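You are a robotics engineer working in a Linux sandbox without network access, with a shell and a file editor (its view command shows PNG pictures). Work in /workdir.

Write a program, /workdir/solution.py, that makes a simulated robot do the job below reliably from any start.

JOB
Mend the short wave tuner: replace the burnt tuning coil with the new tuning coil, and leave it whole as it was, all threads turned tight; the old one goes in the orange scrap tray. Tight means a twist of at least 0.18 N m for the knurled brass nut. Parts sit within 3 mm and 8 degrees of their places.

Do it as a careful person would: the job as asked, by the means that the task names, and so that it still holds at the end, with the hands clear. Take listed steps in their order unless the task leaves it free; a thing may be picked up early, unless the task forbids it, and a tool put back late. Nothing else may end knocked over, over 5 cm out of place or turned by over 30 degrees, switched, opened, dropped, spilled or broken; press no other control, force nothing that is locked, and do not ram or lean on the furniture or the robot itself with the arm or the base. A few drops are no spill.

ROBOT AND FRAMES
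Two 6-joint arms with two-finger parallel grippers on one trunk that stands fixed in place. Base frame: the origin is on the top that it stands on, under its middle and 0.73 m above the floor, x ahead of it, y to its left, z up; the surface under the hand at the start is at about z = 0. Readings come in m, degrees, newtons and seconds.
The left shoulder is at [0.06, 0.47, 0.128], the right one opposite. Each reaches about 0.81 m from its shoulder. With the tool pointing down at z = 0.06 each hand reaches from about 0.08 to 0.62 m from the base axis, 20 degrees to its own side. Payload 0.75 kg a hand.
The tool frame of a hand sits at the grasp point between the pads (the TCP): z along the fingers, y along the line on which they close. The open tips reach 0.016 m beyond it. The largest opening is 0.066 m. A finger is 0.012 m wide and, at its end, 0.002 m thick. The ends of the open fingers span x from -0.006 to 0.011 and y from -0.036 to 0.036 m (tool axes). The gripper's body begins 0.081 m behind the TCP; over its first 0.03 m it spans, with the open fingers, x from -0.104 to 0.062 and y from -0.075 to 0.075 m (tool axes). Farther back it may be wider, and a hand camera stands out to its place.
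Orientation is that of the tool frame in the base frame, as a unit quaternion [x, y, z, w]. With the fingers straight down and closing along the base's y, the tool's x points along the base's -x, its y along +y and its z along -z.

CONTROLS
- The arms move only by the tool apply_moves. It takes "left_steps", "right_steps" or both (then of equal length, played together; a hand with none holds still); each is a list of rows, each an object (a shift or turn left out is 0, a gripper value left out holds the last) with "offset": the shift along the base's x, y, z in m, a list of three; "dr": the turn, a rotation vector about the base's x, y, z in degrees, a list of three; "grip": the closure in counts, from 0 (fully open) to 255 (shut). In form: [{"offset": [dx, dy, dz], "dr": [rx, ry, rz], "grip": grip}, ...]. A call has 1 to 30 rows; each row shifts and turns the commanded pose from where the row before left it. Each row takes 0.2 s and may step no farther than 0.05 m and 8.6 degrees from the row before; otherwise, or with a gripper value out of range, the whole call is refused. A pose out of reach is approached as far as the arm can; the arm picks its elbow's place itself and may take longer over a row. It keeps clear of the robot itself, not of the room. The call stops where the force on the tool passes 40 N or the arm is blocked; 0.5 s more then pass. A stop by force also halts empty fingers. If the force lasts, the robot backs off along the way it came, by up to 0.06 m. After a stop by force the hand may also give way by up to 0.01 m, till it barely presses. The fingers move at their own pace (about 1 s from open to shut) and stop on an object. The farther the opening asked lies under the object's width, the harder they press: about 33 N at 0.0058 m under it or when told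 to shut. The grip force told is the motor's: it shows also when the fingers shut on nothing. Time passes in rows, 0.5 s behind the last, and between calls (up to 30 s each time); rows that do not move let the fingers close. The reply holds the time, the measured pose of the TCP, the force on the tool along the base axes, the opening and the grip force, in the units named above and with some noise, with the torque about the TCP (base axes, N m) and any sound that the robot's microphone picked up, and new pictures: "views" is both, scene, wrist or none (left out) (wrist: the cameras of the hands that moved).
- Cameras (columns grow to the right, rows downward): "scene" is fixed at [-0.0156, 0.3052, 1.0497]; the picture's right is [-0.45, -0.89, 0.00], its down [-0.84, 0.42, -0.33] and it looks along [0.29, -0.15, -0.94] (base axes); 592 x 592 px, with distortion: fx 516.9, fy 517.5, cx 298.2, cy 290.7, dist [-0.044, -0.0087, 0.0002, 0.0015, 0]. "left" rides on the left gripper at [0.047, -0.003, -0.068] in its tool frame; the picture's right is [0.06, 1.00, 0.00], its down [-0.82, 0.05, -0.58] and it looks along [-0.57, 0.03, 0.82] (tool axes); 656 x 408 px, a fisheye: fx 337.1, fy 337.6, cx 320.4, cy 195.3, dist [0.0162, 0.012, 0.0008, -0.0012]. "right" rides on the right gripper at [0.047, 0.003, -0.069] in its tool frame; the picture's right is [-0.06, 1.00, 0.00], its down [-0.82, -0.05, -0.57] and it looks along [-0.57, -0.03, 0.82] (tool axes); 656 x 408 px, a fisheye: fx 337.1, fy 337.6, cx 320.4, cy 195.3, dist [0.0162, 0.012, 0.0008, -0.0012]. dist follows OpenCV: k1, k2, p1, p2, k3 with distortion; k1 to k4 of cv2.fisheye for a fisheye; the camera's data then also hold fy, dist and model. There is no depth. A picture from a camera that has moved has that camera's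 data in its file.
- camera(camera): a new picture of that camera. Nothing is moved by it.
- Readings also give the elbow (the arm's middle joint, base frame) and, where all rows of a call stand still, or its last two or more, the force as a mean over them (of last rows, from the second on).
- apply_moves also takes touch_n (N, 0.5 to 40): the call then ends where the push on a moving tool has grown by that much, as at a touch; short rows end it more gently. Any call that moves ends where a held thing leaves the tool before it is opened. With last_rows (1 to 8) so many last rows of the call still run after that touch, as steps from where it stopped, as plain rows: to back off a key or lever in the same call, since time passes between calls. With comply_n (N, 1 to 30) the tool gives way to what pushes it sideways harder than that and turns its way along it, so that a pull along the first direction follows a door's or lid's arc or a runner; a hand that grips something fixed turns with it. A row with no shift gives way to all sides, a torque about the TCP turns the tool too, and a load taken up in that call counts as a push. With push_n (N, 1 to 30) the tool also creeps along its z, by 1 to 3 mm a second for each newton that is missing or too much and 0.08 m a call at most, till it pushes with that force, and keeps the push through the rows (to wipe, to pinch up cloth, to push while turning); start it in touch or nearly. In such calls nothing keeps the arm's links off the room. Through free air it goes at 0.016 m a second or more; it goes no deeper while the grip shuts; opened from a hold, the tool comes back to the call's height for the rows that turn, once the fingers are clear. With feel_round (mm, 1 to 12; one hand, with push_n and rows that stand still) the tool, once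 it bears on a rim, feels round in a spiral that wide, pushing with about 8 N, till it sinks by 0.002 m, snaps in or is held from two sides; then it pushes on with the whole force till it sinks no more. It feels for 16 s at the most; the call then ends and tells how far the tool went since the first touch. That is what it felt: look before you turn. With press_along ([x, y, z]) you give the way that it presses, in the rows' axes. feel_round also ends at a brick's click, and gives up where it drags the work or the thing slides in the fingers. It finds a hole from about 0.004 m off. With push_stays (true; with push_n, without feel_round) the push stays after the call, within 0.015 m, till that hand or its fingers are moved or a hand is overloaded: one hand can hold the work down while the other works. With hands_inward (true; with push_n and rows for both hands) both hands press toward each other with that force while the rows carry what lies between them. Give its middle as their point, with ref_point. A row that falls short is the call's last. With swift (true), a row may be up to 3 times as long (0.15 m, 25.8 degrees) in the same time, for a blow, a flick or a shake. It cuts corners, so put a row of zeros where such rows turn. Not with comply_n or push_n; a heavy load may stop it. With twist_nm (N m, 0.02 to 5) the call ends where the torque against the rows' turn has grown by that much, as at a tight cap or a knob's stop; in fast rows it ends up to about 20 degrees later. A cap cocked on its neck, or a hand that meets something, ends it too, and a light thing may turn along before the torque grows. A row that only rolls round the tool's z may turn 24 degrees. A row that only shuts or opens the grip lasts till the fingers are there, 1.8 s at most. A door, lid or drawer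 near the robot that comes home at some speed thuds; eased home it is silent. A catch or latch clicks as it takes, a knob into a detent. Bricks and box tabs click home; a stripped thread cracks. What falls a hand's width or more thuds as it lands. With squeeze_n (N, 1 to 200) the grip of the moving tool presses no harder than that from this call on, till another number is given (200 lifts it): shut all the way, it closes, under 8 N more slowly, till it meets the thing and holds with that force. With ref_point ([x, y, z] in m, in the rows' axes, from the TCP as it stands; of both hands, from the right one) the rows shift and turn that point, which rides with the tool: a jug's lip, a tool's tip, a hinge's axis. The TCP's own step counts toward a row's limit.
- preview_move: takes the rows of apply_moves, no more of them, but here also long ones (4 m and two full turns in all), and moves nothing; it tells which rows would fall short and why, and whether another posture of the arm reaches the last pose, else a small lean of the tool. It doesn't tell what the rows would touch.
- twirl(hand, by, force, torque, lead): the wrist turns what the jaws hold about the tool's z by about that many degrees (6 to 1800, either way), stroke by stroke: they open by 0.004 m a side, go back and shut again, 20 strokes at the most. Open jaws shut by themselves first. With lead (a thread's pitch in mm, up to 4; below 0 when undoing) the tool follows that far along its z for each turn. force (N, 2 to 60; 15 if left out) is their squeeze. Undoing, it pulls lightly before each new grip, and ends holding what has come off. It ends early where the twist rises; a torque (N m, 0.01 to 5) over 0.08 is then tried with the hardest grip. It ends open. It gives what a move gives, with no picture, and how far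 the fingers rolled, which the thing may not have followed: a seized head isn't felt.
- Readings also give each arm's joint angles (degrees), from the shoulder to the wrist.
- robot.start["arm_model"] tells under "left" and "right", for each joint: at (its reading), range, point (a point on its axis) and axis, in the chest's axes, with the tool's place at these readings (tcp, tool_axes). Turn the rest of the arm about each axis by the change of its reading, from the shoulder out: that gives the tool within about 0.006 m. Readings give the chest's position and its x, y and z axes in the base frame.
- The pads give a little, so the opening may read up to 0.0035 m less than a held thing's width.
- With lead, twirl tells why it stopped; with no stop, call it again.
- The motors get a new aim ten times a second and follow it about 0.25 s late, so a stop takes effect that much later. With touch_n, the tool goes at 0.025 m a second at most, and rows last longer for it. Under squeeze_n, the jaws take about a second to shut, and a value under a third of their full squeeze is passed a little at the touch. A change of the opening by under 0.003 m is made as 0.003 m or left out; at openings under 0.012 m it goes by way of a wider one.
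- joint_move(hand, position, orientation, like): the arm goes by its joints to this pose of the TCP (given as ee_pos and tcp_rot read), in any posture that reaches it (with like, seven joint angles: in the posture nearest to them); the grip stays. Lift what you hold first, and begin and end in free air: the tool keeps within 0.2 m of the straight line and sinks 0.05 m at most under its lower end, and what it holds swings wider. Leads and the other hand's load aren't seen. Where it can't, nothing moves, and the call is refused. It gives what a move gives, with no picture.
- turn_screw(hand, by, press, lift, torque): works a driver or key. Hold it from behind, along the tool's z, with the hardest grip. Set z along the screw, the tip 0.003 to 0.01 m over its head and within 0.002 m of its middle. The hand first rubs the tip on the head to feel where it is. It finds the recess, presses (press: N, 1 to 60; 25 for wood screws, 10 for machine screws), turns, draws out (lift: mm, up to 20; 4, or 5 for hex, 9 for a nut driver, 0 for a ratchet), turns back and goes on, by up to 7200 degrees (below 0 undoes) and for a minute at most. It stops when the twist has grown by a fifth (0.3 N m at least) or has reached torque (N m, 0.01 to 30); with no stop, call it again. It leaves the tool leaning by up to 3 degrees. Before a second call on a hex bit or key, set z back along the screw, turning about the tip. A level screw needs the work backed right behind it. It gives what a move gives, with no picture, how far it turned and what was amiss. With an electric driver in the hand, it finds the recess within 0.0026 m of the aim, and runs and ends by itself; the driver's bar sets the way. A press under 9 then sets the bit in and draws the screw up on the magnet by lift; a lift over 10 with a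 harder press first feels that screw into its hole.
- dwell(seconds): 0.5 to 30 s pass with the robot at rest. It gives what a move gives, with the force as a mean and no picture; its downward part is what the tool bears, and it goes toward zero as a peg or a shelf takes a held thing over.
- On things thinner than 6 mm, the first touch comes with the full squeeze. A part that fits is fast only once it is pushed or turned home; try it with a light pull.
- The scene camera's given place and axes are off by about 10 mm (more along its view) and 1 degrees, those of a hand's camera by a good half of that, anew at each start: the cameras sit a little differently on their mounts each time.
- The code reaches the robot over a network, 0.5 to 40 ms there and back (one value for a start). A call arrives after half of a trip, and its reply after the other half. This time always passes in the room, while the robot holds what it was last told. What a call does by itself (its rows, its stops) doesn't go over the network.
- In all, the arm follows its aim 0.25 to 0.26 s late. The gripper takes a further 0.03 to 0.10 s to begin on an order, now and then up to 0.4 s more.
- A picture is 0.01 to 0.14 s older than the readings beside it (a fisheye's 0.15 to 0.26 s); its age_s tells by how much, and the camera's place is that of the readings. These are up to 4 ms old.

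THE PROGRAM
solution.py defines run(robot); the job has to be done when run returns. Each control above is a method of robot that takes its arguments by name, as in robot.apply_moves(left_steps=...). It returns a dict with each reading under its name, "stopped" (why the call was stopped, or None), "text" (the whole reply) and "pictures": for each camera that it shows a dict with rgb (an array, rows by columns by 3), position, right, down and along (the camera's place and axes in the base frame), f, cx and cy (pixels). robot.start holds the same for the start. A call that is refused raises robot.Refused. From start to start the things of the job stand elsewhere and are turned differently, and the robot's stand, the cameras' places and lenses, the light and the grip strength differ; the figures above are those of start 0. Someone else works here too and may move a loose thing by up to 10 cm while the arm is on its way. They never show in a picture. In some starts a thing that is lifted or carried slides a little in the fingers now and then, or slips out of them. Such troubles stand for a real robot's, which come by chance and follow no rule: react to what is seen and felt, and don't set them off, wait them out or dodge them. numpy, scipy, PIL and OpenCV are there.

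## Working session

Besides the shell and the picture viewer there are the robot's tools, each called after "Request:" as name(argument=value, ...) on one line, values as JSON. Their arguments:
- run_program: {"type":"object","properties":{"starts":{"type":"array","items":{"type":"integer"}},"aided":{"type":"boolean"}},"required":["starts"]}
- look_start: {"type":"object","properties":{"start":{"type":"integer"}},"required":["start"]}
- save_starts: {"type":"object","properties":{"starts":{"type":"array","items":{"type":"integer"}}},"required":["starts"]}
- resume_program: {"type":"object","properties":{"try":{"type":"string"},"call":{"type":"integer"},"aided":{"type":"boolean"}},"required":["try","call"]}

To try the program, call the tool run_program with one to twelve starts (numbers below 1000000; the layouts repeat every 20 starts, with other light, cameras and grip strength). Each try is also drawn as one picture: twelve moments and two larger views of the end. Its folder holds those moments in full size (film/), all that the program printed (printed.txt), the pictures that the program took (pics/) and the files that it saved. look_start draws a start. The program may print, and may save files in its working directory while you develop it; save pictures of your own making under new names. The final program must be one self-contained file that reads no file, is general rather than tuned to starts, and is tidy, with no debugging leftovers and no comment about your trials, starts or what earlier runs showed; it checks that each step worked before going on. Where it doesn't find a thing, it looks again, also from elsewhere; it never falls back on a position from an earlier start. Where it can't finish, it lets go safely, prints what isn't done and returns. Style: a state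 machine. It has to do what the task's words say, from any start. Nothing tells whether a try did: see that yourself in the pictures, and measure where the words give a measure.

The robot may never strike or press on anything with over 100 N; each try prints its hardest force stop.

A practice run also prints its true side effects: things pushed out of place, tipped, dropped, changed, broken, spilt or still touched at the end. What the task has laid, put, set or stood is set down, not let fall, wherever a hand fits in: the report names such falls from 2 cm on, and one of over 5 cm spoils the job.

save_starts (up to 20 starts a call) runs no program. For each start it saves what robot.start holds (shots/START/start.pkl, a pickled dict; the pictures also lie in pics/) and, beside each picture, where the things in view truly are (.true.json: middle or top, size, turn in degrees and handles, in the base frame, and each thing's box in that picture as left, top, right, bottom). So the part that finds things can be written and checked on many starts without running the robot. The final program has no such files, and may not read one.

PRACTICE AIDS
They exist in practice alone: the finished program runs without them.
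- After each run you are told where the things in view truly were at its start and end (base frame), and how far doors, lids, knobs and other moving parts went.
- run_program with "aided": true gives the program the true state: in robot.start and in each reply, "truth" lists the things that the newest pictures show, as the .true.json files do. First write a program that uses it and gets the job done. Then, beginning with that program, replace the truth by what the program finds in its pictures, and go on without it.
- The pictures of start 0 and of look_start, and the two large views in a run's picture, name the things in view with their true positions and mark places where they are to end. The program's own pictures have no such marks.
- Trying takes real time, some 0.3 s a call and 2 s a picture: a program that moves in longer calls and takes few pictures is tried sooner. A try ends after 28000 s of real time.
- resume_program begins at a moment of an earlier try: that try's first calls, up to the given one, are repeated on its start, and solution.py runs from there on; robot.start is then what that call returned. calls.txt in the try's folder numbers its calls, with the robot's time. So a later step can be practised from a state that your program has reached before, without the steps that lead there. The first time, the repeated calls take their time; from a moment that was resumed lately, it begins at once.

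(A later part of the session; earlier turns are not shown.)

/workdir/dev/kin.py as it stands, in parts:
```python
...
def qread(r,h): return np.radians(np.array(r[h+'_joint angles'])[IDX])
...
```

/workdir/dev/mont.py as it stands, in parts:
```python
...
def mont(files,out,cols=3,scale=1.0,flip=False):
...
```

View /tmp/a.png

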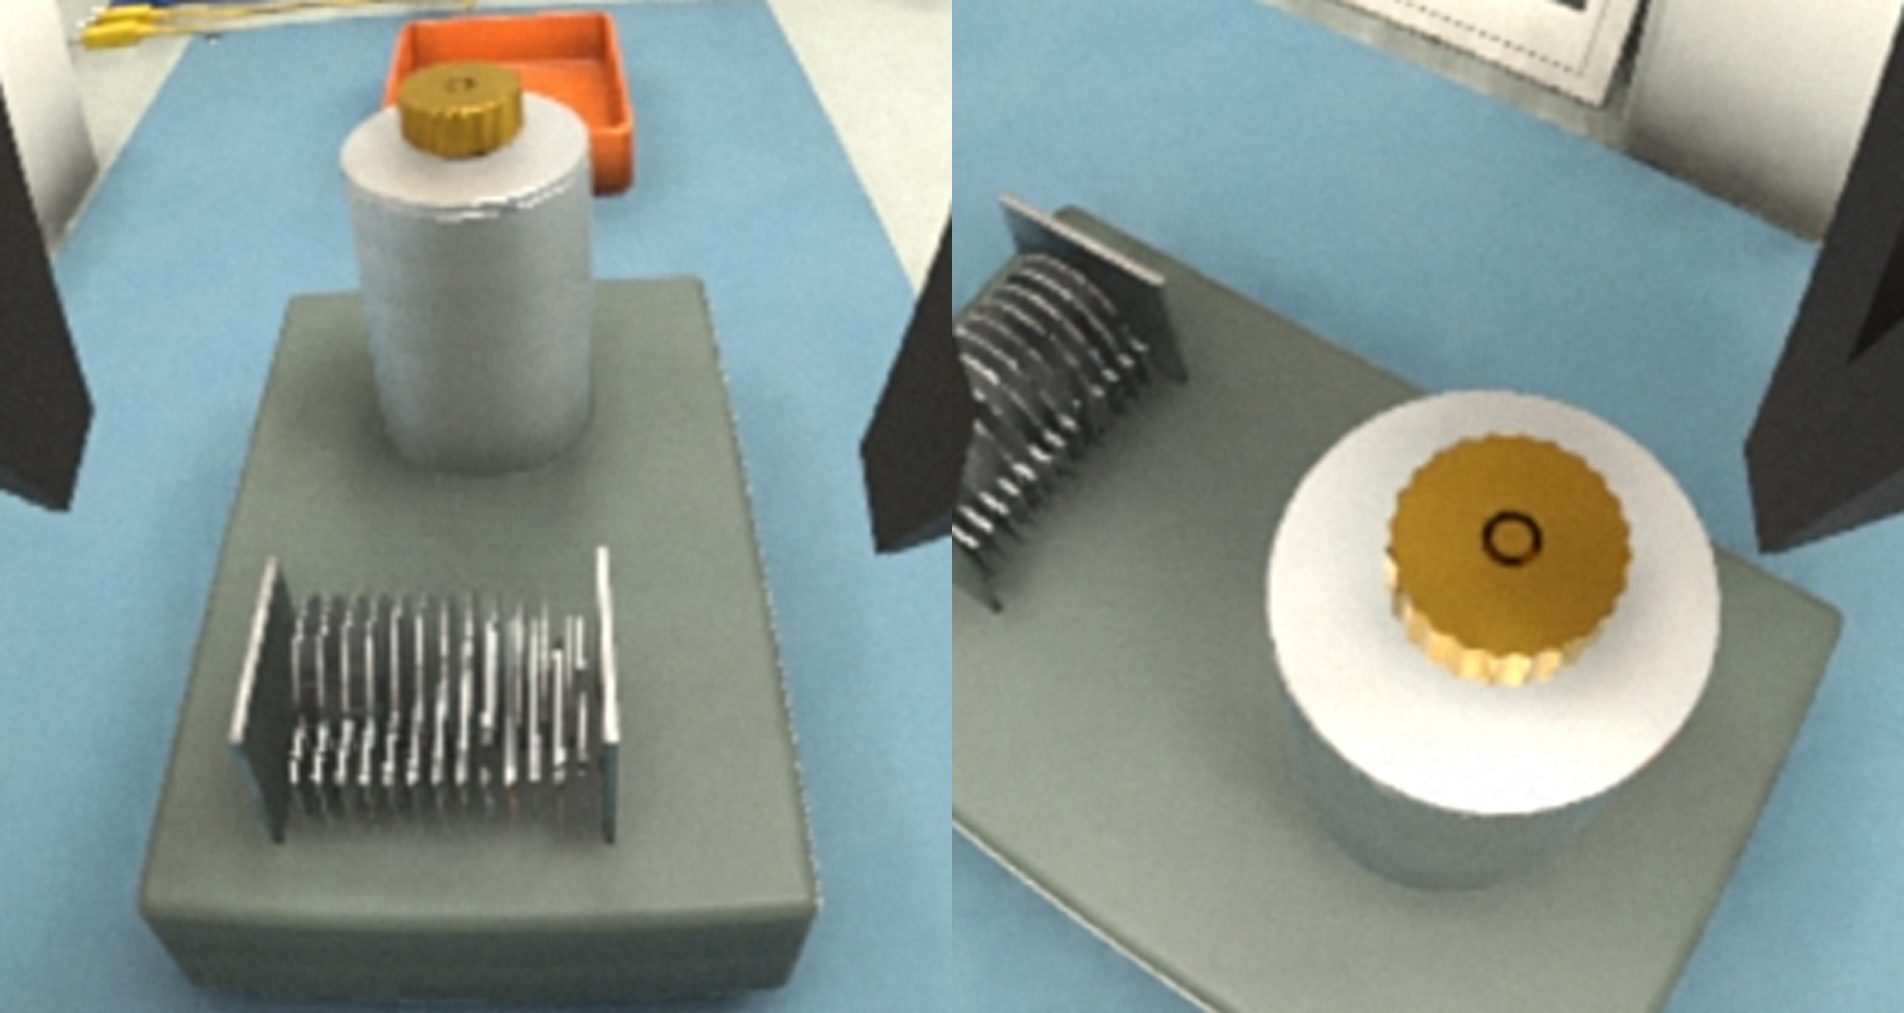

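```bash
cd /workdir && cat > dev/vis0.py <<'E'
import numpy as np, cv2
from scipy.spatial.transform import Rotation as Rot
from scipy.ndimage import gaussian_filter1d
def rotm(v): return cv2.Rodrigues(np.asarray(v,float))[0]
def rotv(R): return Rot.from_matrix(R).as_rotvec()
def unit(v): return v/np.maximum(np.linalg.norm(v,axis=-1,keepdims=True),1e-12)
BOARD=np.array([0.49,0.645,0.765])
class View:
    def __init__(s,pic):
        s.pic=pic
        s.R=Rot.from_matrix(np.array([pic['right'],pic['down'],pic['along']]).T).as_matrix(); s.t=np.array(pic['position'],float)
        s.R0,s.t0=s.R.copy(),s.t.copy()
        s.f=np.array([pic['f'],pic.get('fy',pic['f'])]); s.c=np.array([pic['cx'],pic['cy']]); s.k=np.array(pic['dist']); s.fish=pic['model']=='fisheye'
        im=pic['rgb'].astype(np.float32)/255
        sm=cv2.blur(im,(5,5)).reshape(-1,3)
        bl=(sm[:,2]-sm[:,0])/(sm.sum(1)+0.1)
        m=(bl>0.6*np.percentile(bl,92))&(sm.sum(1)>0.6)
        s.board=np.median(sm[m],0)
        s.im=im*(BOARD/s.board).astype(np.float32)
        s.h,s.w=im.shape[:2]
    def pix(s,P):
        r=np.hypot(P[...,0],P[...,1])+1e-12
        if s.fish:
            th=np.arctan2(r,P[...,2]); t2=th*th
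            d=th*(1+t2*(s.k[0]+t2*(s.k[1]+t2*(s.k[2]+t2*s.k[3]))))
            return P[...,:2]*(d/r)[...,None]*s.f+s.c
        x,y=P[...,0]/P[...,2],P[...,1]/P[...,2]; r2=x*x+y*y; k=s.k
        g=1+r2*(k[0]+r2*(k[1]+r2*k[4]))
        return np.stack([x*g+2*k[2]*x*y+k[3]*(r2+2*x*x),y*g+k[2]*(r2+2*y*y)+2*k[3]*x*y],-1)*s.f+s.c
    def proj(s,X): return s.pix((X-s.t)@s.R)
    def jac(s,X):
        u=s.proj(X)
        return u,np.stack([(s.proj(X+e*1e-5)-u)/1e-5 for e in np.eye(3)],-1)
    def ray(s,u):
        d=(np.asarray(u,float)-s.c)/s.f; r=np.linalg.norm(d,axis=-1)+1e-12; th=r.copy()
        for _ in range(8):
            t2=th*th; th=r/(1+t2*(s.k[0]+t2*(s.k[1]+t2*(s.k[2]+t2*s.k[3]))))
        return np.concatenate([d*(np.sin(th)/r)[...,None],np.cos(th)[...,None]],-1)@s.R.T
    def profiles(s,u,n,L):
        a=np.arange(-L-3,L+3.01,0.5); t=np.stack([-n[:,1],n[:,0]],1); out=0
        for k in (-1.2,0,1.2):
            g=(u[:,None]+a[None,:,None]*n[:,None]+k*t[:,None]).astype(np.float32)
            out=out+cv2.remap(s.im,g[...,0],g[...,1],cv2.INTER_LINEAR,borderMode=cv2.BORDER_REPLICATE)/3
        return a,out
def blue(c): return (c[...,2]-c[...,0])/(c.sum(-1)+0.05)
def lum(c): return c.mean(-1)
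def find_edges(v,u,n,L,kind):
    a,p=v.profiles(u,n,L)
    g=gaussian_filter1d(p,1.5,axis=1,order=1)*2
    mag=np.linalg.norm(g,axis=-1)
    ins,out=np.roll(p,5,1),np.roll(p,-5,1)
    if kind=='board': ok=(blue(out)>0.095)&(blue(ins)<0.075)&(lum(ins)>0.24)
    elif kind=='inboard': ok=(blue(ins)>0.095)&(blue(out)<0.075)&(lum(out)>0.35)
    elif kind=='bright': ok=(lum(ins)>0.7)&(lum(ins)>lum(out)+0.05)&(blue(ins)>-0.08)&(lum(out)>0.3)&(blue(out)>-0.1)
    elif kind=='brass': ok=(blue(ins)<-0.2)&(blue(out)>-0.12)
    elif kind=='dark': ok=(lum(ins)<0.33)&(lum(out)>lum(ins)+0.12)
    else: ok=np.ones_like(mag,bool)
    pk=(mag>=np.roll(mag,1,1))&(mag>np.roll(mag,-1,1))&(np.abs(a)<=L)&ok&(mag>0.02)
    sc=np.where(pk,np.minimum(mag,0.12)*np.exp(-0.5*(a/L)**2*2),0)
    i=sc.argmax(1); r=np.arange(len(u)); i=np.clip(i,1,len(a)-2)
    m0,m1,m2=mag[r,i-1],mag[r,i],mag[r,i+1]
    return a[i]+0.25*(m0-m2)/np.minimum(m0-2*m1+m2,-1e-9), sc[r,i]>0
def line(a,b,out,step):
    a,b=np.array(a,float),np.array(b,float); n=max(2,int(np.linalg.norm(b-a)/step))
    X=a+(np.arange(n)+0.5)[:,None]/n*(b-a)
    return X,np.tile(unit(b-a),(n,1)),np.tile(np.array(out,float),(n,1))
def ring(c,r,z,n):
    a=np.arange(n)*2*np.pi/n; o=np.stack([np.cos(a),np.sin(a),0*a],1)
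    return np.array([c[0],c[1],z])+r*o,np.cross([0,0,1],o),o
def box_outline(eye,lo,hi,r,step):
    lo,hi=np.array(lo)+r,np.array(hi)-r; res=[]
    for k in range(3):
        i,j=(k+1)%3,(k+2)%3
        for si in (-1,1):
            for sj in (-1,1):
                a=lo.copy(); a[i]=hi[i] if si>0 else lo[i]; a[j]=hi[j] if sj>0 else lo[j]
                d=eye-a
                if (d[i]*si>r)==(d[j]*sj>r): continue
                b=a.copy(); b[k]=hi[k]
                n=unit(np.cross(np.eye(3)[k],d)); n*=np.sign(n[i]*si+n[j]*sj)
                res.append(line(a+r*n,b+r*n,n,step)+((k,si,sj),))
    return res
E
cat > dev/fit_tuner.py <<'E'
import sys; sys.path.insert(0,'dev')
from vis0 import *
from kin import Arm,qread,pose
import pickle
np.set_printoptions(precision=2,suppress=True,linewidth=200)
G=dict(hx=0.06,hy=0.095,z0=0.016,z1=0.056,r=0.003,rc=0.0255,zc=0.128,rn=0.0133,zn=0.1405,bx0=0.2,bx1=0.53,zb=0.01)
def model(v,yc,G):
    eye=v.t; out=[]
    for X,T,O,tag in box_outline(eye,[0.345-G['hx'],yc-G['hy'],G['z0']],[0.345+G['hx'],yc+G['hy'],G['z1']],G['r'],0.004):
        out.append((X,T,O,'board',tag))
    X,T,O=ring((0.345,yc-0.04),G['rc'],G['zc'],60); out.append((X,T,O,'bright','can'))
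    X,T,O=ring((0.345,yc-0.04),G['rn'],G['zn'],40); m=((eye-X)*O).sum(1)<0; out.append((X[m],T[m],O[m],'brass','nut'))
    out.append(line([G['bx1'],yc-0.43,G['zb']],[G['bx1'],yc+0.43,G['zb']],[1,0,0],0.012)+('inboard','far'))
    out.append(line([0.2,yc-0.44,G['zb']],[0.53,yc-0.44,G['zb']],[0,-1,0],0.012)+('inboard','right'))
    out.append(line([0.2,yc+0.44,G['zb']],[0.53,yc+0.44,G['zb']],[0,1,0],0.012)+('inboard','left'))
    return out
def meas(v,yc,G,L):
    res=[]
    for X,T,O,kind,tag in model(v,yc,G):
        if len(X)==0: continue
        u,J=v.jac(X); t=unit(np.einsum('nij,nj->ni',J,T)); n=np.stack([-t[:,1],t[:,0]],1)
        n*=np.sign((n*np.einsum('nij,nj->ni',J,O)).sum(1))[:,None]
        d,ok=find_edges(v,u,n,L,kind)
        e=u+n*d[:,None]
        ok&=(e[:,0]>4)&(e[:,0]<v.w-5)&(e[:,1]>4)&(e[:,1]<v.h-5)
        res.append((X[ok],np.einsum('ni,nij->nj',n,J)[ok],d[ok],e[ok],tag,u,ok))
    return res
def fit(v,yc,G,Ls=(40,30,20,12,8,5,3,3)):
    for L in Ls:
        res=meas(v,yc,G,L)
        X,g,d=(np.concatenate([r[i] for r in res]) for i in range(3))
        A=-np.hstack([g,np.cross(X-v.t,g)])
        x0=np.r_[v.t-v.t0,rotv(v.R@v.R0.T)]; P=np.diag(1/np.r_[[0.02]*3,[0.1]*3]**2)
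        x=np.zeros(6); sg=max(L/8,0.3)
        for it in range(12):
            r=d-A@x; s=max(sg,L*0.6**it); w=1/(1+(r/s)**2)**2/sg**2
            x=np.linalg.solve(A.T@(A*w[:,None])+P,A.T@(w*d)-P@x0)
        v.t=v.t+x[:3]; v.R=rotm(x[3:])@v.R
    r=d-A@x
    return res,(np.abs(r)<1).sum(),np.sqrt(np.mean(r[np.abs(r)<1]**2))
def draw(v,res,sc=2):
    im=cv2.resize(v.pic['rgb'][:,:,::-1],None,fx=sc,fy=sc,interpolation=cv2.INTER_CUBIC)
    for X,g,d,e,tag,u,ok in res:
        for p,o in zip(u,ok): cv2.circle(im,tuple(int(x) for x in np.clip((p+0.5)*sc-0.5,-1e4,1e4)*16),20,(0,255,0) if o else (0,0,255),-1,cv2.LINE_AA,4)
    return im[::-1,::-1]
if __name__=='__main__':
    L=pickle.load(open(sys.argv[1]+'/log.pkl','rb')); h=sys.argv[2]; yc=float(sys.argv[3])
    ims=[]; out=[]; last=L[0][2]; corr=None
    for name,k,r,cmd in L[1:]:
        if 'left_ee_pos' in r: last=r
        if name=='camera' and k['camera']==h:
            v=View(r['pictures'][h]); res,n,rms=fit(v,yc,G)
            q=qread(last,h)
            print(len(out),n,round(rms,2),'dt',(v.t-v.t0)*1e3,'dr',np.degrees(rotv(v.R@v.R0.T)),'drcam',np.degrees(rotv(v.R0.T@v.R)),'q',np.degrees(q).round(0))
            out.append((v,last,n)); ims.append(draw(v,res,1))
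    pickle.dump(out,open(sys.argv[1]+'/fits.pkl','wb'))
    from mont import mont
    mont(ims[5::6][:9],'/tmp/a.png',3)
E
python3 dev/fit_tuner.py runs/003_start0 left 0.1
```

```text
0 214 0.37 dt [ 0.5   3.81 -0.73] dr [-1.83  1.32  0.95] drcam [ 1.43 -0.92 -1.75] q [49.  0. 81.  0. 99. 49.]
1 214 0.38 dt [-0.08  2.82 -1.12] dr [-1.73  1.21  0.95] drcam [ 1.31 -0.84 -1.7 ] q [49.  0. 81.  0. 99. 49.]
2 214 0.35 dt [ 0.63  3.09 -0.88] dr [-1.76  1.34  0.99] drcam [ 1.45 -0.84 -1.75] q [49.  0. 81.  0. 99. 49.]
3 217 0.35 dt [-0.03  2.65 -1.11] dr [-1.71  1.22  0.97] drcam [ 1.32 -0.82 -1.71] q [49.  0. 81.  0. 99. 49.]
4 213 0.37 dt [ 0.25  3.98 -0.62] dr [-1.85  1.27  0.97] drcam [ 1.39 -0.94 -1.79] q [49.  0. 81.  0. 99. 49.]
5 145 0.36 dt [0.85 8.39 2.87] dr [-1.21  1.4   1.14] drcam [ 1.47 -0.28 -1.57] q [56. 25. 62.  0. 93. 55.]
6 132 0.37 dt [ 1.17  2.3  -1.24] dr [-1.4   1.31  0.98] drcam [ 1.39 -0.52 -1.56] q [55. 27. 59.  0. 94. 55.]
7 139 0.38 dt [ 3.02  2.65 -1.23] dr [-1.34  1.36  1.15] drcam [ 1.45 -0.4  -1.65] q [55. 27. 60.  0. 93. 55.]
8 162 0.31 dt [ 3.04  2.02 -0.91] dr [-1.28  1.6   1.1 ] drcam [ 1.69 -0.36 -1.56] q [56. 26. 63.  0. 92. 56.]
9 145 0.35 dt [ 1.05  1.43 -1.58] dr [-1.23  1.44  0.92] drcam [ 1.51 -0.41 -1.41] q [56. 26. 62.  0. 93. 56.]
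10 134 0.36 dt [ 1.81  2.11 -1.35] dr [-1.49  1.4   1.1 ] drcam [ 1.5  -0.55 -1.69] q [55. 25. 64.  0. 92. 55.]
11 140 0.36 dt [ 1.33  2.84 -1.28] dr [-1.39  1.31  1.09] drcam [ 1.39 -0.45 -1.64] q [55. 26. 62.  0. 93. 55.]
12 133 0.37 dt [ 2.15  2.77 -1.29] dr [-1.36  1.31  1.09] drcam [ 1.39 -0.43 -1.63] q [56. 28. 58.  0. 94. 56.]
13 136 0.32 dt [ 1.44  1.44 -1.8 ] dr [-1.19  1.35  1.  ] drcam [ 1.43 -0.36 -1.44] q [56. 27. 60.  0. 93. 56.]
14 143 0.37 dt [ 2.05  2.15 -2.07] dr [-1.3   1.37  1.05] drcam [ 1.46 -0.42 -1.54] q [56. 27. 58.  0. 96. 56.]
15 142 0.37 dt [ 2.24  1.92 -1.08] dr [-1.29  1.38  1.05] drcam [ 1.47 -0.41 -1.53] q [56. 27. 61.  0. 93. 56.]
16 128 0.31 dt [ 2.09  1.57 -0.08] dr [-1.28  1.39  1.13] drcam [ 1.48 -0.36 -1.59] q [56. 27. 63.  0. 91. 56.]
17 138 0.32 dt [ 2.06  1.83 -1.34] dr [-1.32  1.35  1.06] drcam [ 1.45 -0.44 -1.55] q [56. 27. 62.  0. 93. 56.]
18 163 0.32 dt [ 0.83  3.5  -1.01] dr [-1.51  1.24 -0.47] drcam [ 1.85 -0.78  0.06] q [56. 27. 61. -0. 93. 85.]
19 170 0.33 dt [-0.81  4.79  0.62] dr [-1.81  1.02  0.55] drcam [ 2.08  0.39 -0.37] q [ 56.  27.  60.  -1.  94. 115.]
20 181 0.33 dt [-2.07  2.94 -0.75] dr [-1.56  0.66 -0.72] drcam [1.52 0.15 1.02] q [ 56.  27.  60.  -1.  95. 145.]
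21 176 0.36 dt [1.38 2.99 0.53] dr [-1.7   0.94  2.9 ] drcam [ 1.97  1.8  -2.25] q [ 56.  27.  59.  -1.  95. 116.]
22 163 0.31 dt [ 1.76  2.04 -1.23] dr [-1.45  1.18  1.76] drcam [ 1.81  0.57 -1.73] q [56. 27. 60. -1. 94. 86.]
23 144 0.35 dt [ 2.17  1.33 -1.15] dr [-1.36  1.36  2.53] drcam [ 1.49  0.39 -2.78] q [56. 27. 60. -0. 94. 56.]
24 139 0.33 dt [ 1.03 -0.08 -1.54] dr [-1.15  1.41  3.35] drcam [ 0.76  0.51 -3.7 ] q [56. 27. 60.  0. 94. 26.]
25 147 0.35 dt [ 1.74  1.08 -3.13] dr [-1.28  1.34  1.64] drcam [-0.35 -0.6  -2.37] q [56. 27. 60.  1. 94. -4.]
26 141 0.34 dt [-0.73  1.56 -2.71] dr [-0.84  1.41  3.57] drcam [-0.85  0.79 -3.76] q [ 56.  27.  60.   1.  95. -34.]
27 105 0.38 dt [-1.54  1.6  -7.07] dr [-1.32  1.21  4.28] drcam [-1.88  2.01 -3.73] q [ 55.  27.  59.   1.  96. -64.]
28 143 0.36 dt [ 3.44  2.55 -2.53] dr [-1.32  1.37 -0.97] drcam [-0.35 -2.09 -0.24] q [55. 27. 60.  1. 94. -5.]
29 131 0.36 dt [ 2.05  4.57 -1.18] dr [-1.54  1.4  -0.89] drcam [ 1.47 -1.72 -0.08] q [55. 27. 61.  0. 93. 55.]
30 168 0.33 dt [ 1.   -3.3  -0.75] dr [-1.14  1.68  2.96] drcam [ 0.3   0.8  -3.48] q [53.  4. 95.  4. 70. 12.]
31 134 0.24 dt [-2.33 -5.53 -1.58] dr [0.22 1.67 3.04] drcam [ 0.4   2.72 -2.13] q [ 21. -11. 121.  49.  58. -91.]
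32 106 0.41 dt [4.49 8.38 0.07] dr [-1.48  3.16  0.88] drcam [-0.2   0.3  -3.58] q [ 44. -15. 126.  27.  28. -54.]
33 162 0.26 dt [-2.83  3.38 -4.68] dr [-2.76  0.51  2.21] drcam [-2.85  1.14 -1.82] q [ 47.  15.  78.   2.  87. -54.]
34 173 0.25 dt [ 4.11 -3.14  0.59] dr [ 0.28  0.88 -0.29] drcam [ 0.54 -0.57 -0.57] q [ 36.  -4. 106.  24.  64. -49.]
35 176 0.35 dt [ 1.76  5.93 -2.38] dr [-2.38  1.16 -0.07] drcam [ 0.3  -2.04 -1.66] q [62.  6. 90. -4. 80. 39.]
36 189 0.23 dt [-3.94 -3.19 -1.57] dr [-0.84  1.49  3.43] drcam [-0.47  1.85 -3.33] q [ 38.  -6. 107.  11.  65. -61.]
37 159 0.31 dt [2.28 2.33 0.84] dr [-0.17  0.77  0.28] drcam [-0.01 -0.06 -0.84] q [ 37. -10. 114.  23.  52. -57.]
38 138 0.36 dt [ 7.3   8.06 -1.44] dr [-1.36  2.52 -0.83] drcam [ 1.87 -1.47 -1.8 ] q [ 74.  -8. 114. -34.  55.  65.]
39 113 0.35 dt [ 1.96  0.98 -1.66] dr [-1.33  1.15  2.07] drcam [-0.35  1.81 -1.99] q [ 46. -20. 129.  14.  29. -45.]
40 197 0.37 dt [ 0.61  2.52 -3.8 ] dr [-2.02  0.64  0.93] drcam [-1.53 -0.22 -1.72] q [ 48.  -3. 103.   5.  66. -20.]
41 128 0.3 dt [6.68 2.58 0.02] dr [-0.15  3.27  0.4 ] drcam [ 2.56  0.61 -1.99] q [ 68. -23. 131. -29.  33.  58.]
42 116 0.42 dt [ 1.86  7.49 -2.98] dr [-3.03  3.05  0.57] drcam [ 1.32 -0.67 -4.08] q [ 76.  -8. 117. -43.  55.  61.]
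43 208 0.28 dt [-5.6   1.39 -3.2 ] dr [-2.1  -0.08  2.93] drcam [-2.15  1.39 -2.54] q [ 49.  11.  83.   3.  84. -31.]
44 131 0.43 dt [4.81 1.75 0.42] dr [-0.49  2.46  0.41] drcam [ 1.59  0.18 -1.98] q [ 58. -14. 122.  -7.  34.  28.]
45 189 0.36 dt [ 0.48  4.42 -3.45] dr [-2.77 -0.03  0.75] drcam [-0.99 -1.42 -2.29] q [60.  1. 97. -2. 72. 38.]
46 173 0.32 dt [ 6.89 -2.69  1.5 ] dr [0.12 4.3  1.6 ] drcam [ 3.72  1.66 -2.12] q [ 75. -17. 121. -25.  52.  68.]
47 207 0.32 dt [-6.3   0.16 -4.39] dr [-2.62  0.31  2.86] drcam [-1.73  0.27 -3.48] q [54. -1. 97. -0. 79.  4.]
48 109 0.21 dt [2.48 0.46 2.3 ] dr [0.2  3.54 1.68] drcam [ 2.46  1.42 -2.72] q [ 57. -24. 133. -12.  25.  16.]
49 120 0.27 dt [ 1.22  2.17 -0.36] dr [-1.13  1.15  2.44] drcam [-0.25  2.4  -1.64] q [ 32. -19. 130.  49.  36. -94.]
50 181 0.3 dt [-0.28  0.63 -2.07] dr [-2.04  0.69  1.68] drcam [-1.89  0.82 -1.79] q [ 35. -10. 112.  20.  62. -52.]
51 144 0.34 dt [ 6.23  2.06 -1.07] dr [-1.3   3.13  0.67] drcam [ 0.76 -0.53 -3.33] q [ 54. -26. 130.  -5.  41.  -3.]
52 140 0.34 dt [ 5.86  9.35 -3.69] dr [-2.25  2.98 -0.26] drcam [ 0.79 -1.74 -3.22] q [ 77. -18. 123. -35.  58.  45.]
53 152 0.35 dt [ 4.99  9.79 -1.95] dr [-1.47  3.52  0.09] drcam [ 2.17 -1.37 -2.83] q [ 86. -12. 121. -46.  66.  63.]
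54 110 0.2 dt [-3.15  0.35 -0.09] dr [-0.13  2.91  2.57] drcam [ 2.81  1.61 -2.14] q [ 82. -19. 130. -52.  53.  62.]
```

View /tmp/a.png

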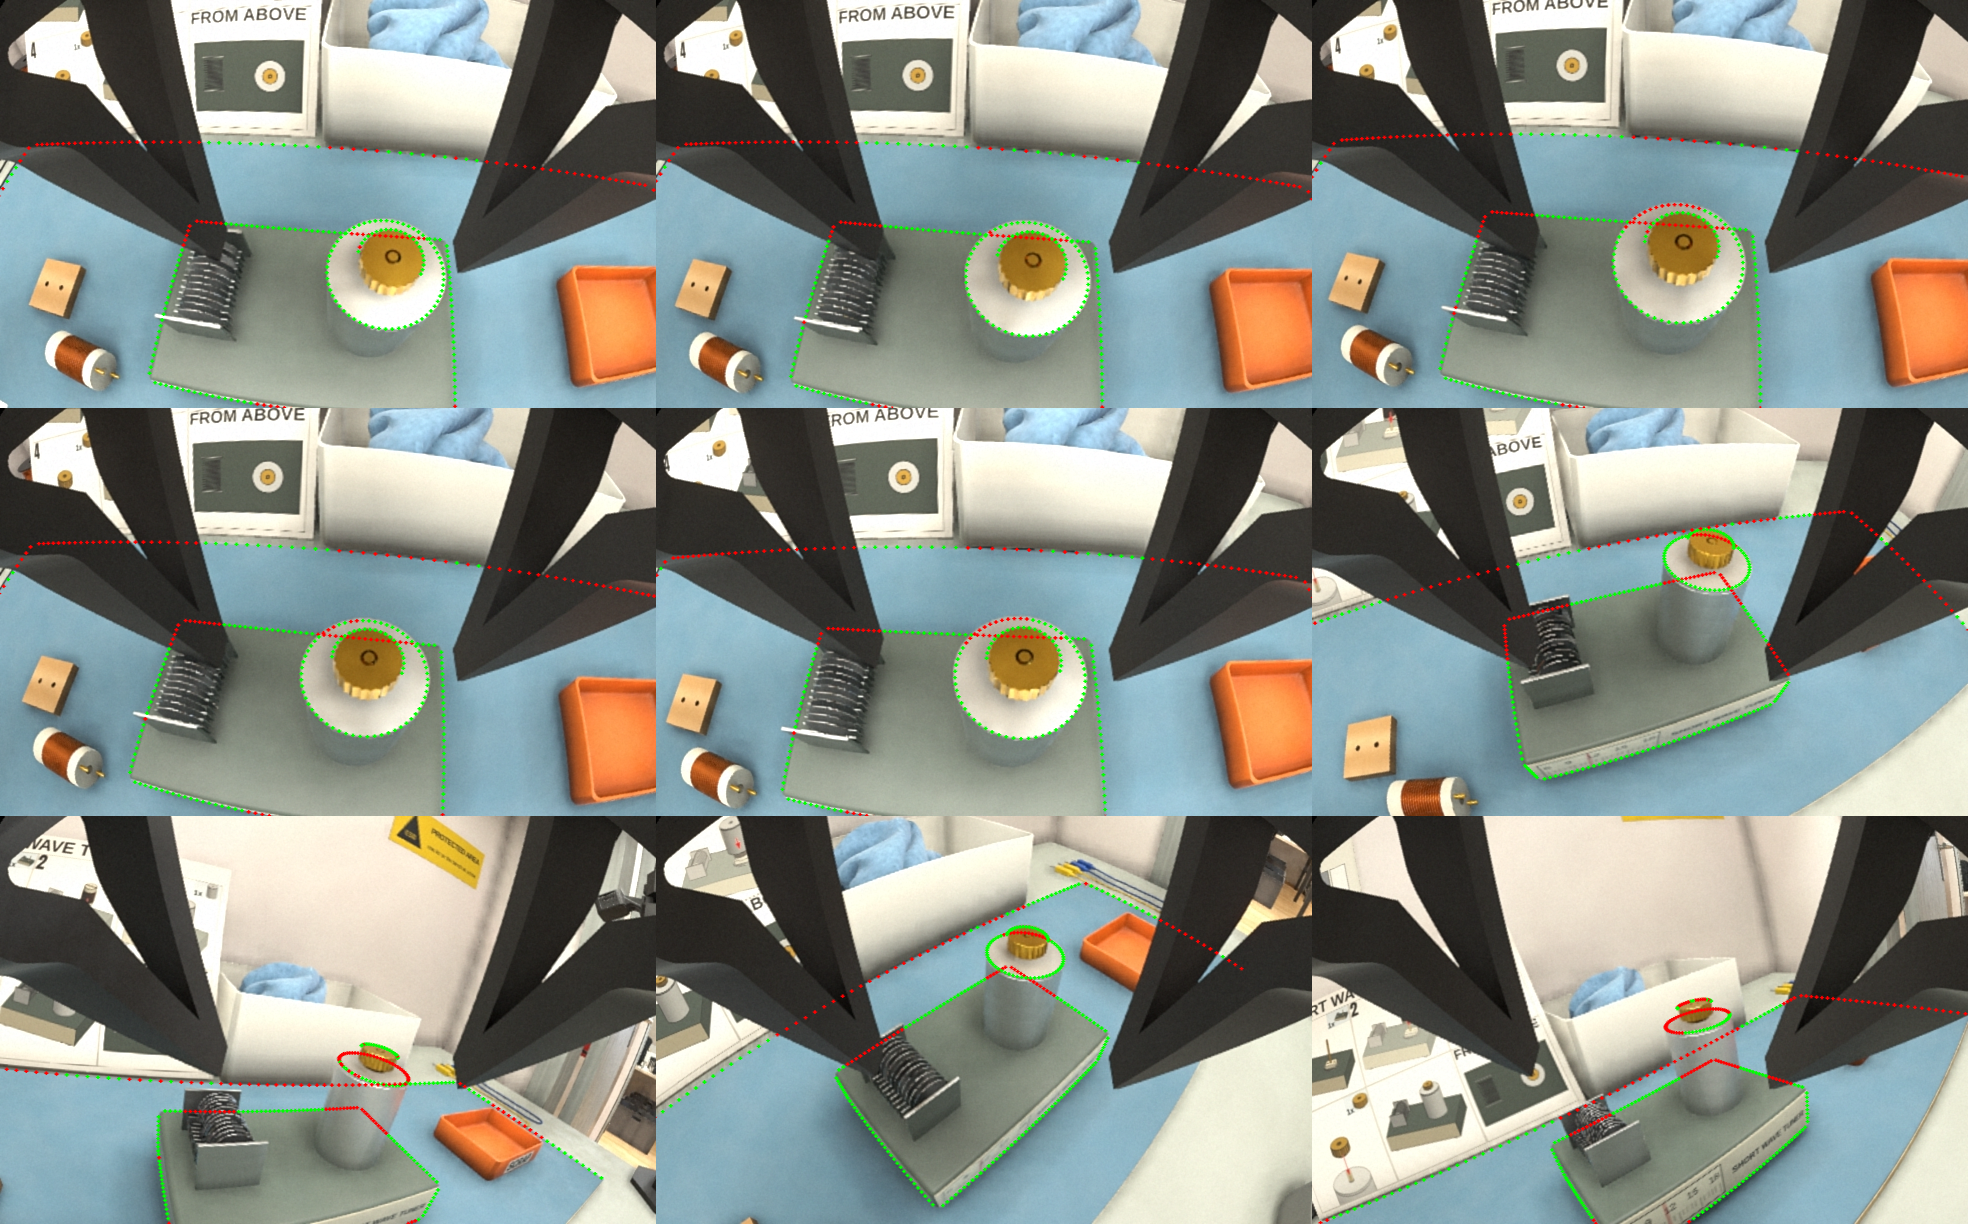

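```bash
cd /workdir && python3 dev/fit_tuner.py runs/003_start15 right -0.05 > /dev/null; cat > /tmp/refine.py <<'E'
import sys; sys.path.insert(0,'dev')
from fit_tuner import *
D=[(v,0.1) for v,l,n in pickle.load(open('runs/003_start0/fits.pkl','rb'))]+[(v,-0.05) for v,l,n in pickle.load(open('runs/003_start15/fits.pkl','rb'))]
keys=['hx','hy','z0','r','rc','zc','rn','zn','bx1','zb']
for rnd in range(3):
    H=np.zeros((len(keys),)*2); b=np.zeros(len(keys)); st={}
    for v,yc in D:
        fit(v,yc,G,(3,3)); res=meas(v,yc,G,2.5)
        base=[m for m in model(v,yc,G) if len(m[0])]
        X,g,d=(np.concatenate([r[i] for r in res]) for i in range(3))
        for r in res: st.setdefault(r[4],[]).extend(r[2])
        B=[]
        try:
            for k in keys:
                G2=dict(G); G2[k]+=1e-6
                m2=[m for m in model(v,yc,G2) if len(m[0])]
                B.append(np.concatenate([((a[0]-c[0])[r[6]]*r[1]).sum(1)/1e-6 for a,c,r in zip(m2,base,res)]))
        except ValueError: continue
        B=np.array(B).T; A=-np.hstack([g,np.cross(X-v.t,g)]); w=1/(1+(d/0.7)**2)**2
        AA=A.T@(A*w[:,None]); AB=A.T@(B*w[:,None])
        H+=B.T@(B*w[:,None])-AB.T@np.linalg.solve(AA,AB); b+=B.T@(w*d)-AB.T@np.linalg.solve(AA,A.T@(w*d))
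    x=np.linalg.solve(H+np.eye(len(keys))*1e5,b)
    for k,dx in zip(keys,x): G[k]+=dx
    print({k:round(G[k]*1e3,2) for k in keys})
for k,d in st.items(): print(k,len(d),np.round(np.median(d),2) if d else '',np.round(np.std(d),2) if d else '')
E
python3 /tmp/refine.py
```

```text
{'hx': np.float64(60.0), 'hy': np.float64(95.0), 'z0': np.float64(16.0), 'r': np.float64(3.0), 'rc': np.float64(25.5), 'zc': np.float64(128.0), 'rn': np.float64(13.3), 'zn': np.float64(140.5), 'bx1': np.float64(530.0), 'zb': np.float64(10.0)}
{'hx': np.float64(60.0), 'hy': np.float64(95.0), 'z0': np.float64(16.0), 'r': np.float64(3.0), 'rc': np.float64(25.5), 'zc': np.float64(128.0), 'rn': np.float64(13.3), 'zn': np.float64(140.5), 'bx1': np.float64(530.0), 'zb': np.float64(10.0)}
{'hx': np.float64(60.0), 'hy': np.float64(95.0), 'z0': np.float64(16.0), 'r': np.float64(3.0), 'rc': np.float64(25.5), 'zc': np.float64(128.0), 'rn': np.float64(13.3), 'zn': np.float64(140.5), 'bx1': np.float64(530.0), 'zb': np.float64(10.0)}
(0, -1, 1) 1621 -0.0 0.46
(0, 1, -1) 221 -0.1 0.54
(1, -1, -1) 1305 -0.03 0.21
(1, 1, 1) 2881 0.01 0.4
(2, -1, -1) 208 0.1 0.67
(2, 1, 1) 122 -0.12 0.59
can 4560 0.83 0.86
nut 2041 -0.04 0.96
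far 2685 -0.03 0.45
right 697 -0.0 0.6
left 720 0.03 0.55
(0, 1, 1) 1328 0.0 0.46
(1, 1, -1) 1275 -0.03 0.59
(2, -1, 1) 170 -0.0 0.76
(0, -1, -1) 69 -0.09 0.41
(2, 1, -1) 81 -0.21 0.71
```

```bash
cd /workdir && sed -i "s/G\['r'\],0.004)/G['r'],0.00413)/; s/,0.012)+/,0.01213)+/g" dev/fit_tuner.py && sed -i "s/for rnd in range(3)/for rnd in range(5)/; s/round(G\[k\]\*1e3,2)/float(round(G[k]*1e3,2))/; s/except ValueError: continue/except (ValueError,IndexError) as e: print(e); continue/" /tmp/refine.py && python3 /tmp/refine.py 2>&1 | tail -22
```

```text
{'hx': 60.01, 'hy': 94.95, 'z0': 16.36, 'r': 3.54, 'rc': 25.88, 'zc': 127.85, 'rn': 12.81, 'zn': 140.66, 'bx1': 529.51, 'zb': 9.89}
{'hx': 60.04, 'hy': 94.93, 'z0': 16.49, 'r': 3.87, 'rc': 26.01, 'zc': 127.76, 'rn': 12.63, 'zn': 140.68, 'bx1': 529.45, 'zb': 9.66}
{'hx': 60.05, 'hy': 94.95, 'z0': 16.47, 'r': 4.01, 'rc': 26.07, 'zc': 127.71, 'rn': 12.58, 'zn': 140.68, 'bx1': 529.42, 'zb': 9.57}
{'hx': 60.05, 'hy': 94.96, 'z0': 16.42, 'r': 4.07, 'rc': 26.09, 'zc': 127.68, 'rn': 12.56, 'zn': 140.68, 'bx1': 529.39, 'zb': 9.53}
{'hx': 60.04, 'hy': 94.97, 'z0': 16.38, 'r': 4.09, 'rc': 26.11, 'zc': 127.66, 'rn': 12.55, 'zn': 140.68, 'bx1': 529.35, 'zb': 9.52}
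(0, -1, 1) 1572 -0.02 0.44
(0, 1, -1) 214 -0.08 0.48
(1, -1, -1) 1268 0.0 0.16
(1, 1, 1) 2750 0.0 0.38
(2, -1, -1) 183 -0.05 0.61
(2, 1, 1) 107 -0.15 0.57
can 4863 0.05 0.46
nut 2132 0.0 0.32
far 2635 0.0 0.41
right 704 0.01 0.5
left 719 0.0 0.51
(0, 1, 1) 1284 0.02 0.42
(1, 1, -1) 1208 -0.04 0.51
(2, -1, 1) 155 -0.01 0.51
(0, -1, -1) 70 -0.05 0.62
(2, 1, -1) 72 0.09 0.54
```

```bash
cd /workdir && sed -i "s/^G=dict.*/G=dict(hx=0.06,hy=0.095,z0=0.016,z1=0.056,r=0.004,rc=0.02605,zc=0.1278,rn=0.01255,zn=0.1407,bx1=0.5297,zb=0.0098)/" dev/fit_tuner.py && python3 dev/fit_tuner.py runs/003_start15 right -0.05 > /dev/null;  python3 dev/fit_tuner.py runs/003_start0 left 0.1 > /dev/null; cat > /tmp/je.py <<'E'
import sys; sys.path.insert(0,'dev')
from fit_tuner import *
import matplotlib; matplotlib.use('Agg'); import matplotlib.pyplot as plt
fig,ax=plt.subplots(4,6,figsize=(20,11))
for row,(run,h) in enumerate((('runs/003_start0','left'),('runs/003_start15','right'))):
    D=pickle.load(open(run+'/fits.pkl','rb')); L=pickle.load(open(run+'/log.pkl','rb')); A=Arm(L[0][2],h)
    Js=[];Ms=[];es=[];qs=[];gs=[]
    for v,last,n in D:
        q=qread(last,h); p,R,J,P,Ax=A.fk(q,True)
        Js.append(np.vstack([np.cross(Ax,v.t0-P).T,Ax.T])); M=np.zeros((6,6)); M[:3,:3]=R; M[3:,3:]=R; Ms.append(M)
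        es.append(np.r_[v.t-v.t0,rotv(v.R@v.R0.T)]); qs.append(q)
        com=p+R@np.array([-0.02,0,-0.11])
        g=np.array([np.cross(com-P[i],[0,0,-9.81*0.9])@Ax[i] for i in range(6)])
        gs.append(g)
    N=len(D); W=np.diag(1/np.r_[[0.0007]*3,[0.003]*3])
    Am=np.zeros((12*N+12,12+6*N)); b=np.zeros(12*N+12)
    for i in range(N):
        Am[6*i:6*i+6,:6]=W@Ms[i]; Am[6*i:6*i+6,12+6*i:18+6*i]=W@Js[i]; b[6*i:6*i+6]=W@es[i]
        S=np.diag(1/np.radians([0.3,0.3,0.3,1.5,1,2]))
        Am[6*N+6*i:6*N+6*i+6,12+6*i:18+6*i]=S; Am[6*N+6*i:6*N+6*i+6,6:12]=-S
    Am[-12:,:12]=np.diag(1/np.r_[[0.004]*3,[0.008]*3,[0.05]*6])
    x=np.linalg.lstsq(Am,b,rcond=None)[0]
    print(h,'mount',x[:3]*1e3,np.degrees(x[3:6]),'mean dq',np.degrees(x[6:12]))
    dq=np.degrees(x[12:].reshape(N,6)); qs=np.degrees(np.array(qs)); mv=np.vstack([np.zeros(6),np.diff(qs,axis=0)]); gs=np.array(gs)
    print('res',((Am@x-b)[:6*N].reshape(N,6)).std(0))
    for j in range(6):
        ax[2*row,j].scatter(np.clip(mv[:,j],-10,10),dq[:,j],c=np.arange(N),cmap='jet'); ax[2*row,j].set_title(f'{h} j{j} vs move')
        ax[2*row+1,j].scatter(gs[:,j] if j else qs[:,j],dq[:,j],c=np.sign(mv[:,j]),cmap='coolwarm'); ax[2*row+1,j].set_title('vs gravity')
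plt.tight_layout(); plt.savefig('/tmp/a.png',dpi=80)
E
python3 /tmp/je.py
```

```text
Traceback (most recent call last):
  File "/tmp/je.py", line 3, in <module>
    import matplotlib; matplotlib.use('Agg'); import matplotlib.pyplot as plt
    ^^^^^^^^^^^^^^^^^
ModuleNotFoundError: No module named 'matplotlib'
```

View /tmp/a.png

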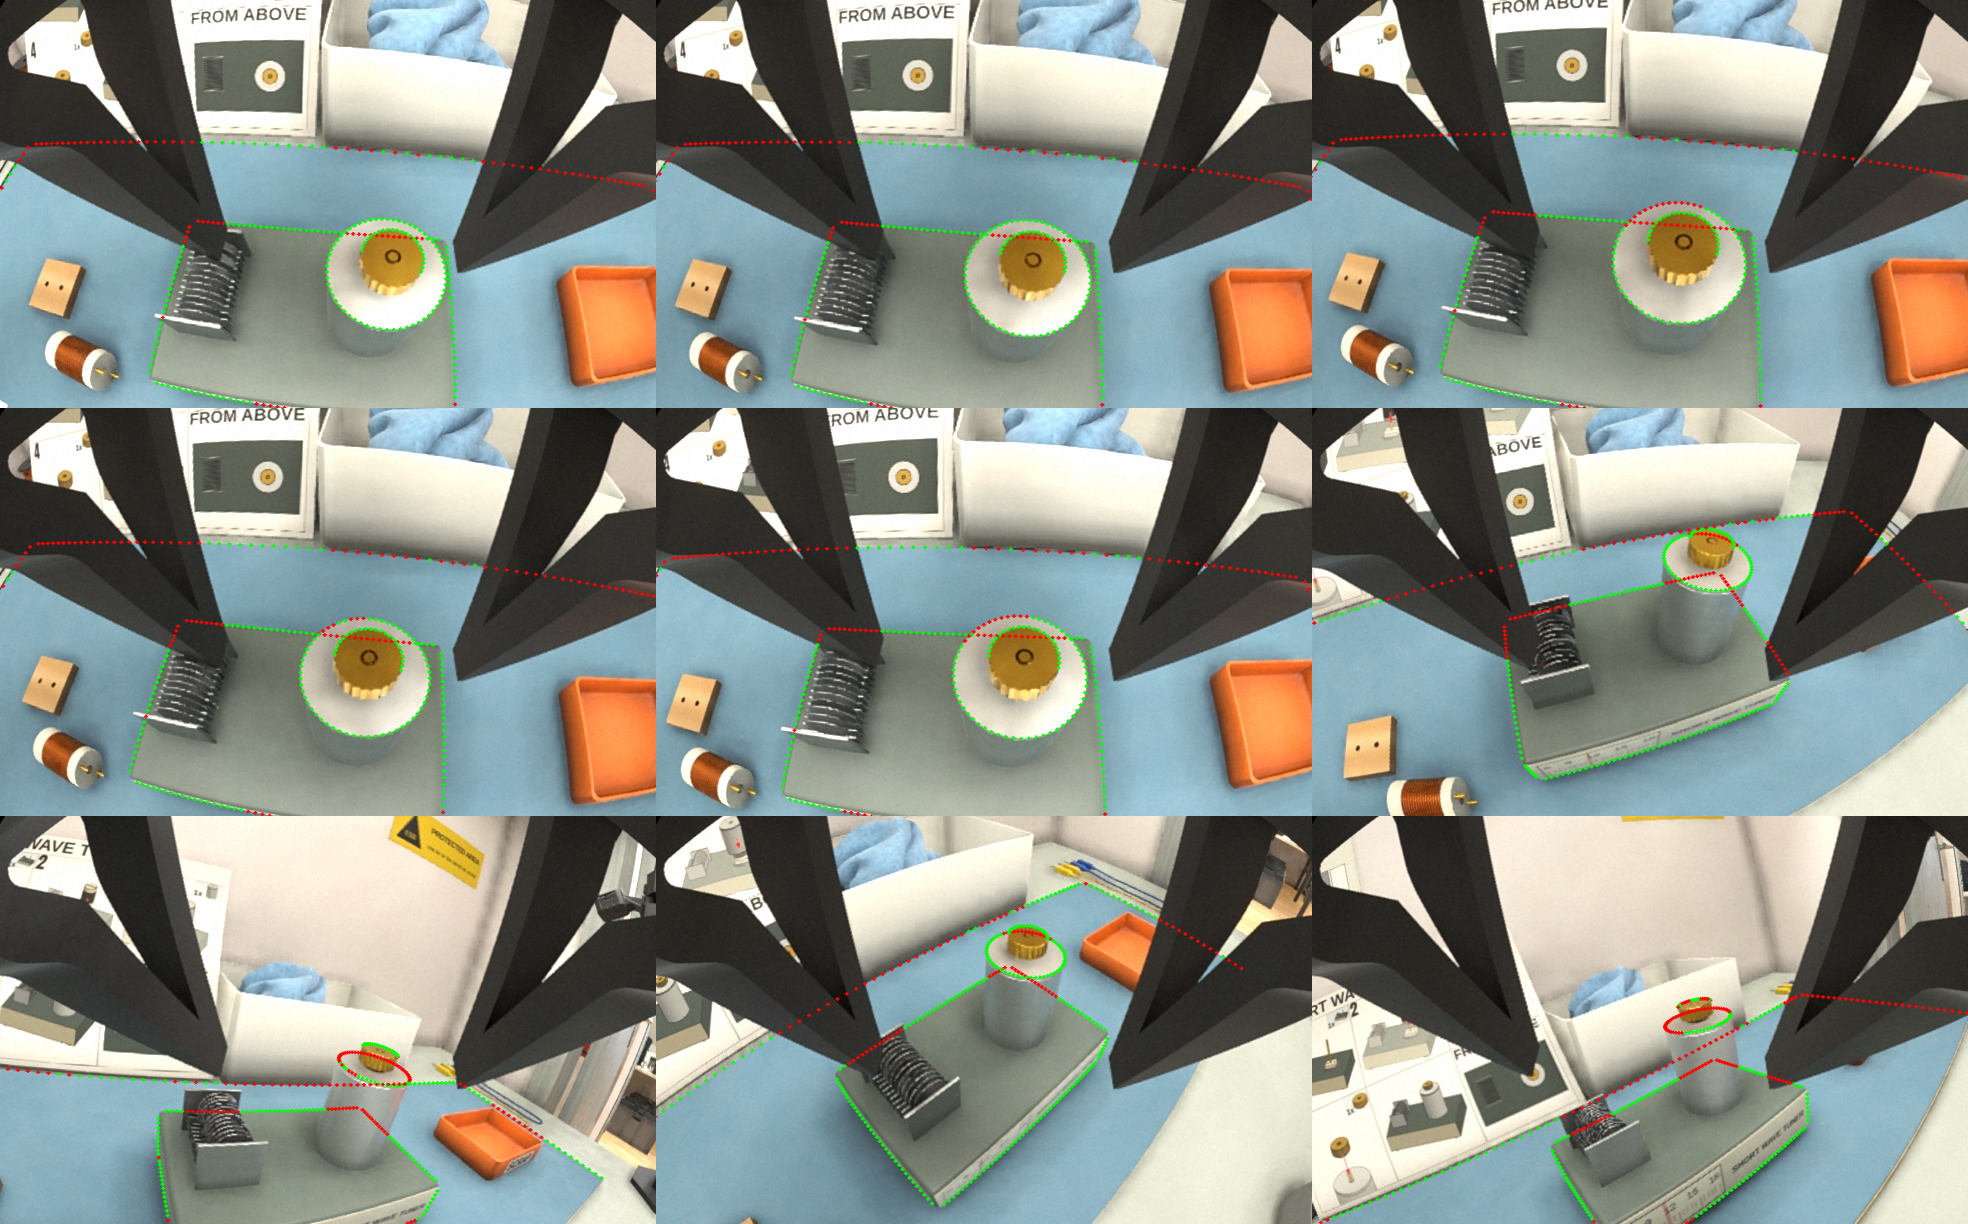

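```bash
cd /workdir && cat > dev/plot.py <<'E'
import numpy as np, cv2
def scatter(x,y,c=None,title='',W=300,H=220,line=False):
    x=np.asarray(x,float);y=np.asarray(y,float)
    im=np.full((H,W,3),255,np.uint8)
    x0,x1,y0,y1=x.min(),x.max()+1e-9,y.min(),y.max()+1e-9
    if c is None: c=np.arange(len(x))
    c=np.asarray(c,float); cc=cv2.applyColorMap((255*(c-c.min())/(np.ptp(c)+1e-9)).astype(np.uint8)[:,None],cv2.COLORMAP_JET)[:,0]
    P=np.c_[45+(x-x0)/(x1-x0)*(W-55),H-22-(y-y0)/(y1-y0)*(H-45)].astype(int)
    if line: cv2.polylines(im,[P.astype(np.int32)],False,(200,200,200))
    for p,k in zip(P,cc): cv2.circle(im,tuple(int(a) for a in p),3,tuple(int(a) for a in k),-1,cv2.LINE_AA)
    for s,p in ((title,(45,12)),(f'{y1:.2f}',(0,26)),(f'{y0:.2f}',(0,H-20)),(f'{x0:.2f}',(40,H-5)),(f'{x1:.2f}',(W-45,H-5))): cv2.putText(im,s,p,0,0.4,(0,0,0),1,cv2.LINE_AA)
    cv2.rectangle(im,(0,0),(W-1,H-1),(128,128,128))
    return im
E
python3 - <<'E'
s=open('/tmp/je.py').read()
s=s.replace("import matplotlib; matplotlib.use('Agg'); import matplotlib.pyplot as plt","from plot import scatter; from mont import mont").replace("fig,ax=plt.subplots(4,6,figsize=(20,11))","ims=[]")
s=s[:s.index("    for j in range(6):\n        ax[")]+"""    ims+=[scatter(np.clip(mv[:,j],-10,10),dq[:,j],None,f'{h} j{j} vs move') for j in range(6)]
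    ims+=[scatter(gs[:,j] if j else qs[:,j],dq[:,j],np.sign(mv[:,j]),'vs gravity') for j in range(6)]
mont(ims,'/tmp/a.png',6)
"""
open('/tmp/je.py','w').write(s)
E
python3 /tmp/je.py
```

```text
left mount [0.33 0.81 6.35] [0.62 0.56 0.01] mean dq [-0.85 -0.82  0.3   1.63 -0.14  0.26]
res [1.15 1.36 0.65 0.88 0.78 0.39]
right mount [ 0.78 -1.73 -1.61] [-0.23  0.5   0.14] mean dq [ 1.31  0.48 -0.98 -3.77  0.09  3.82]
res [1.22 1.74 0.75 1.14 0.84 0.53]
```

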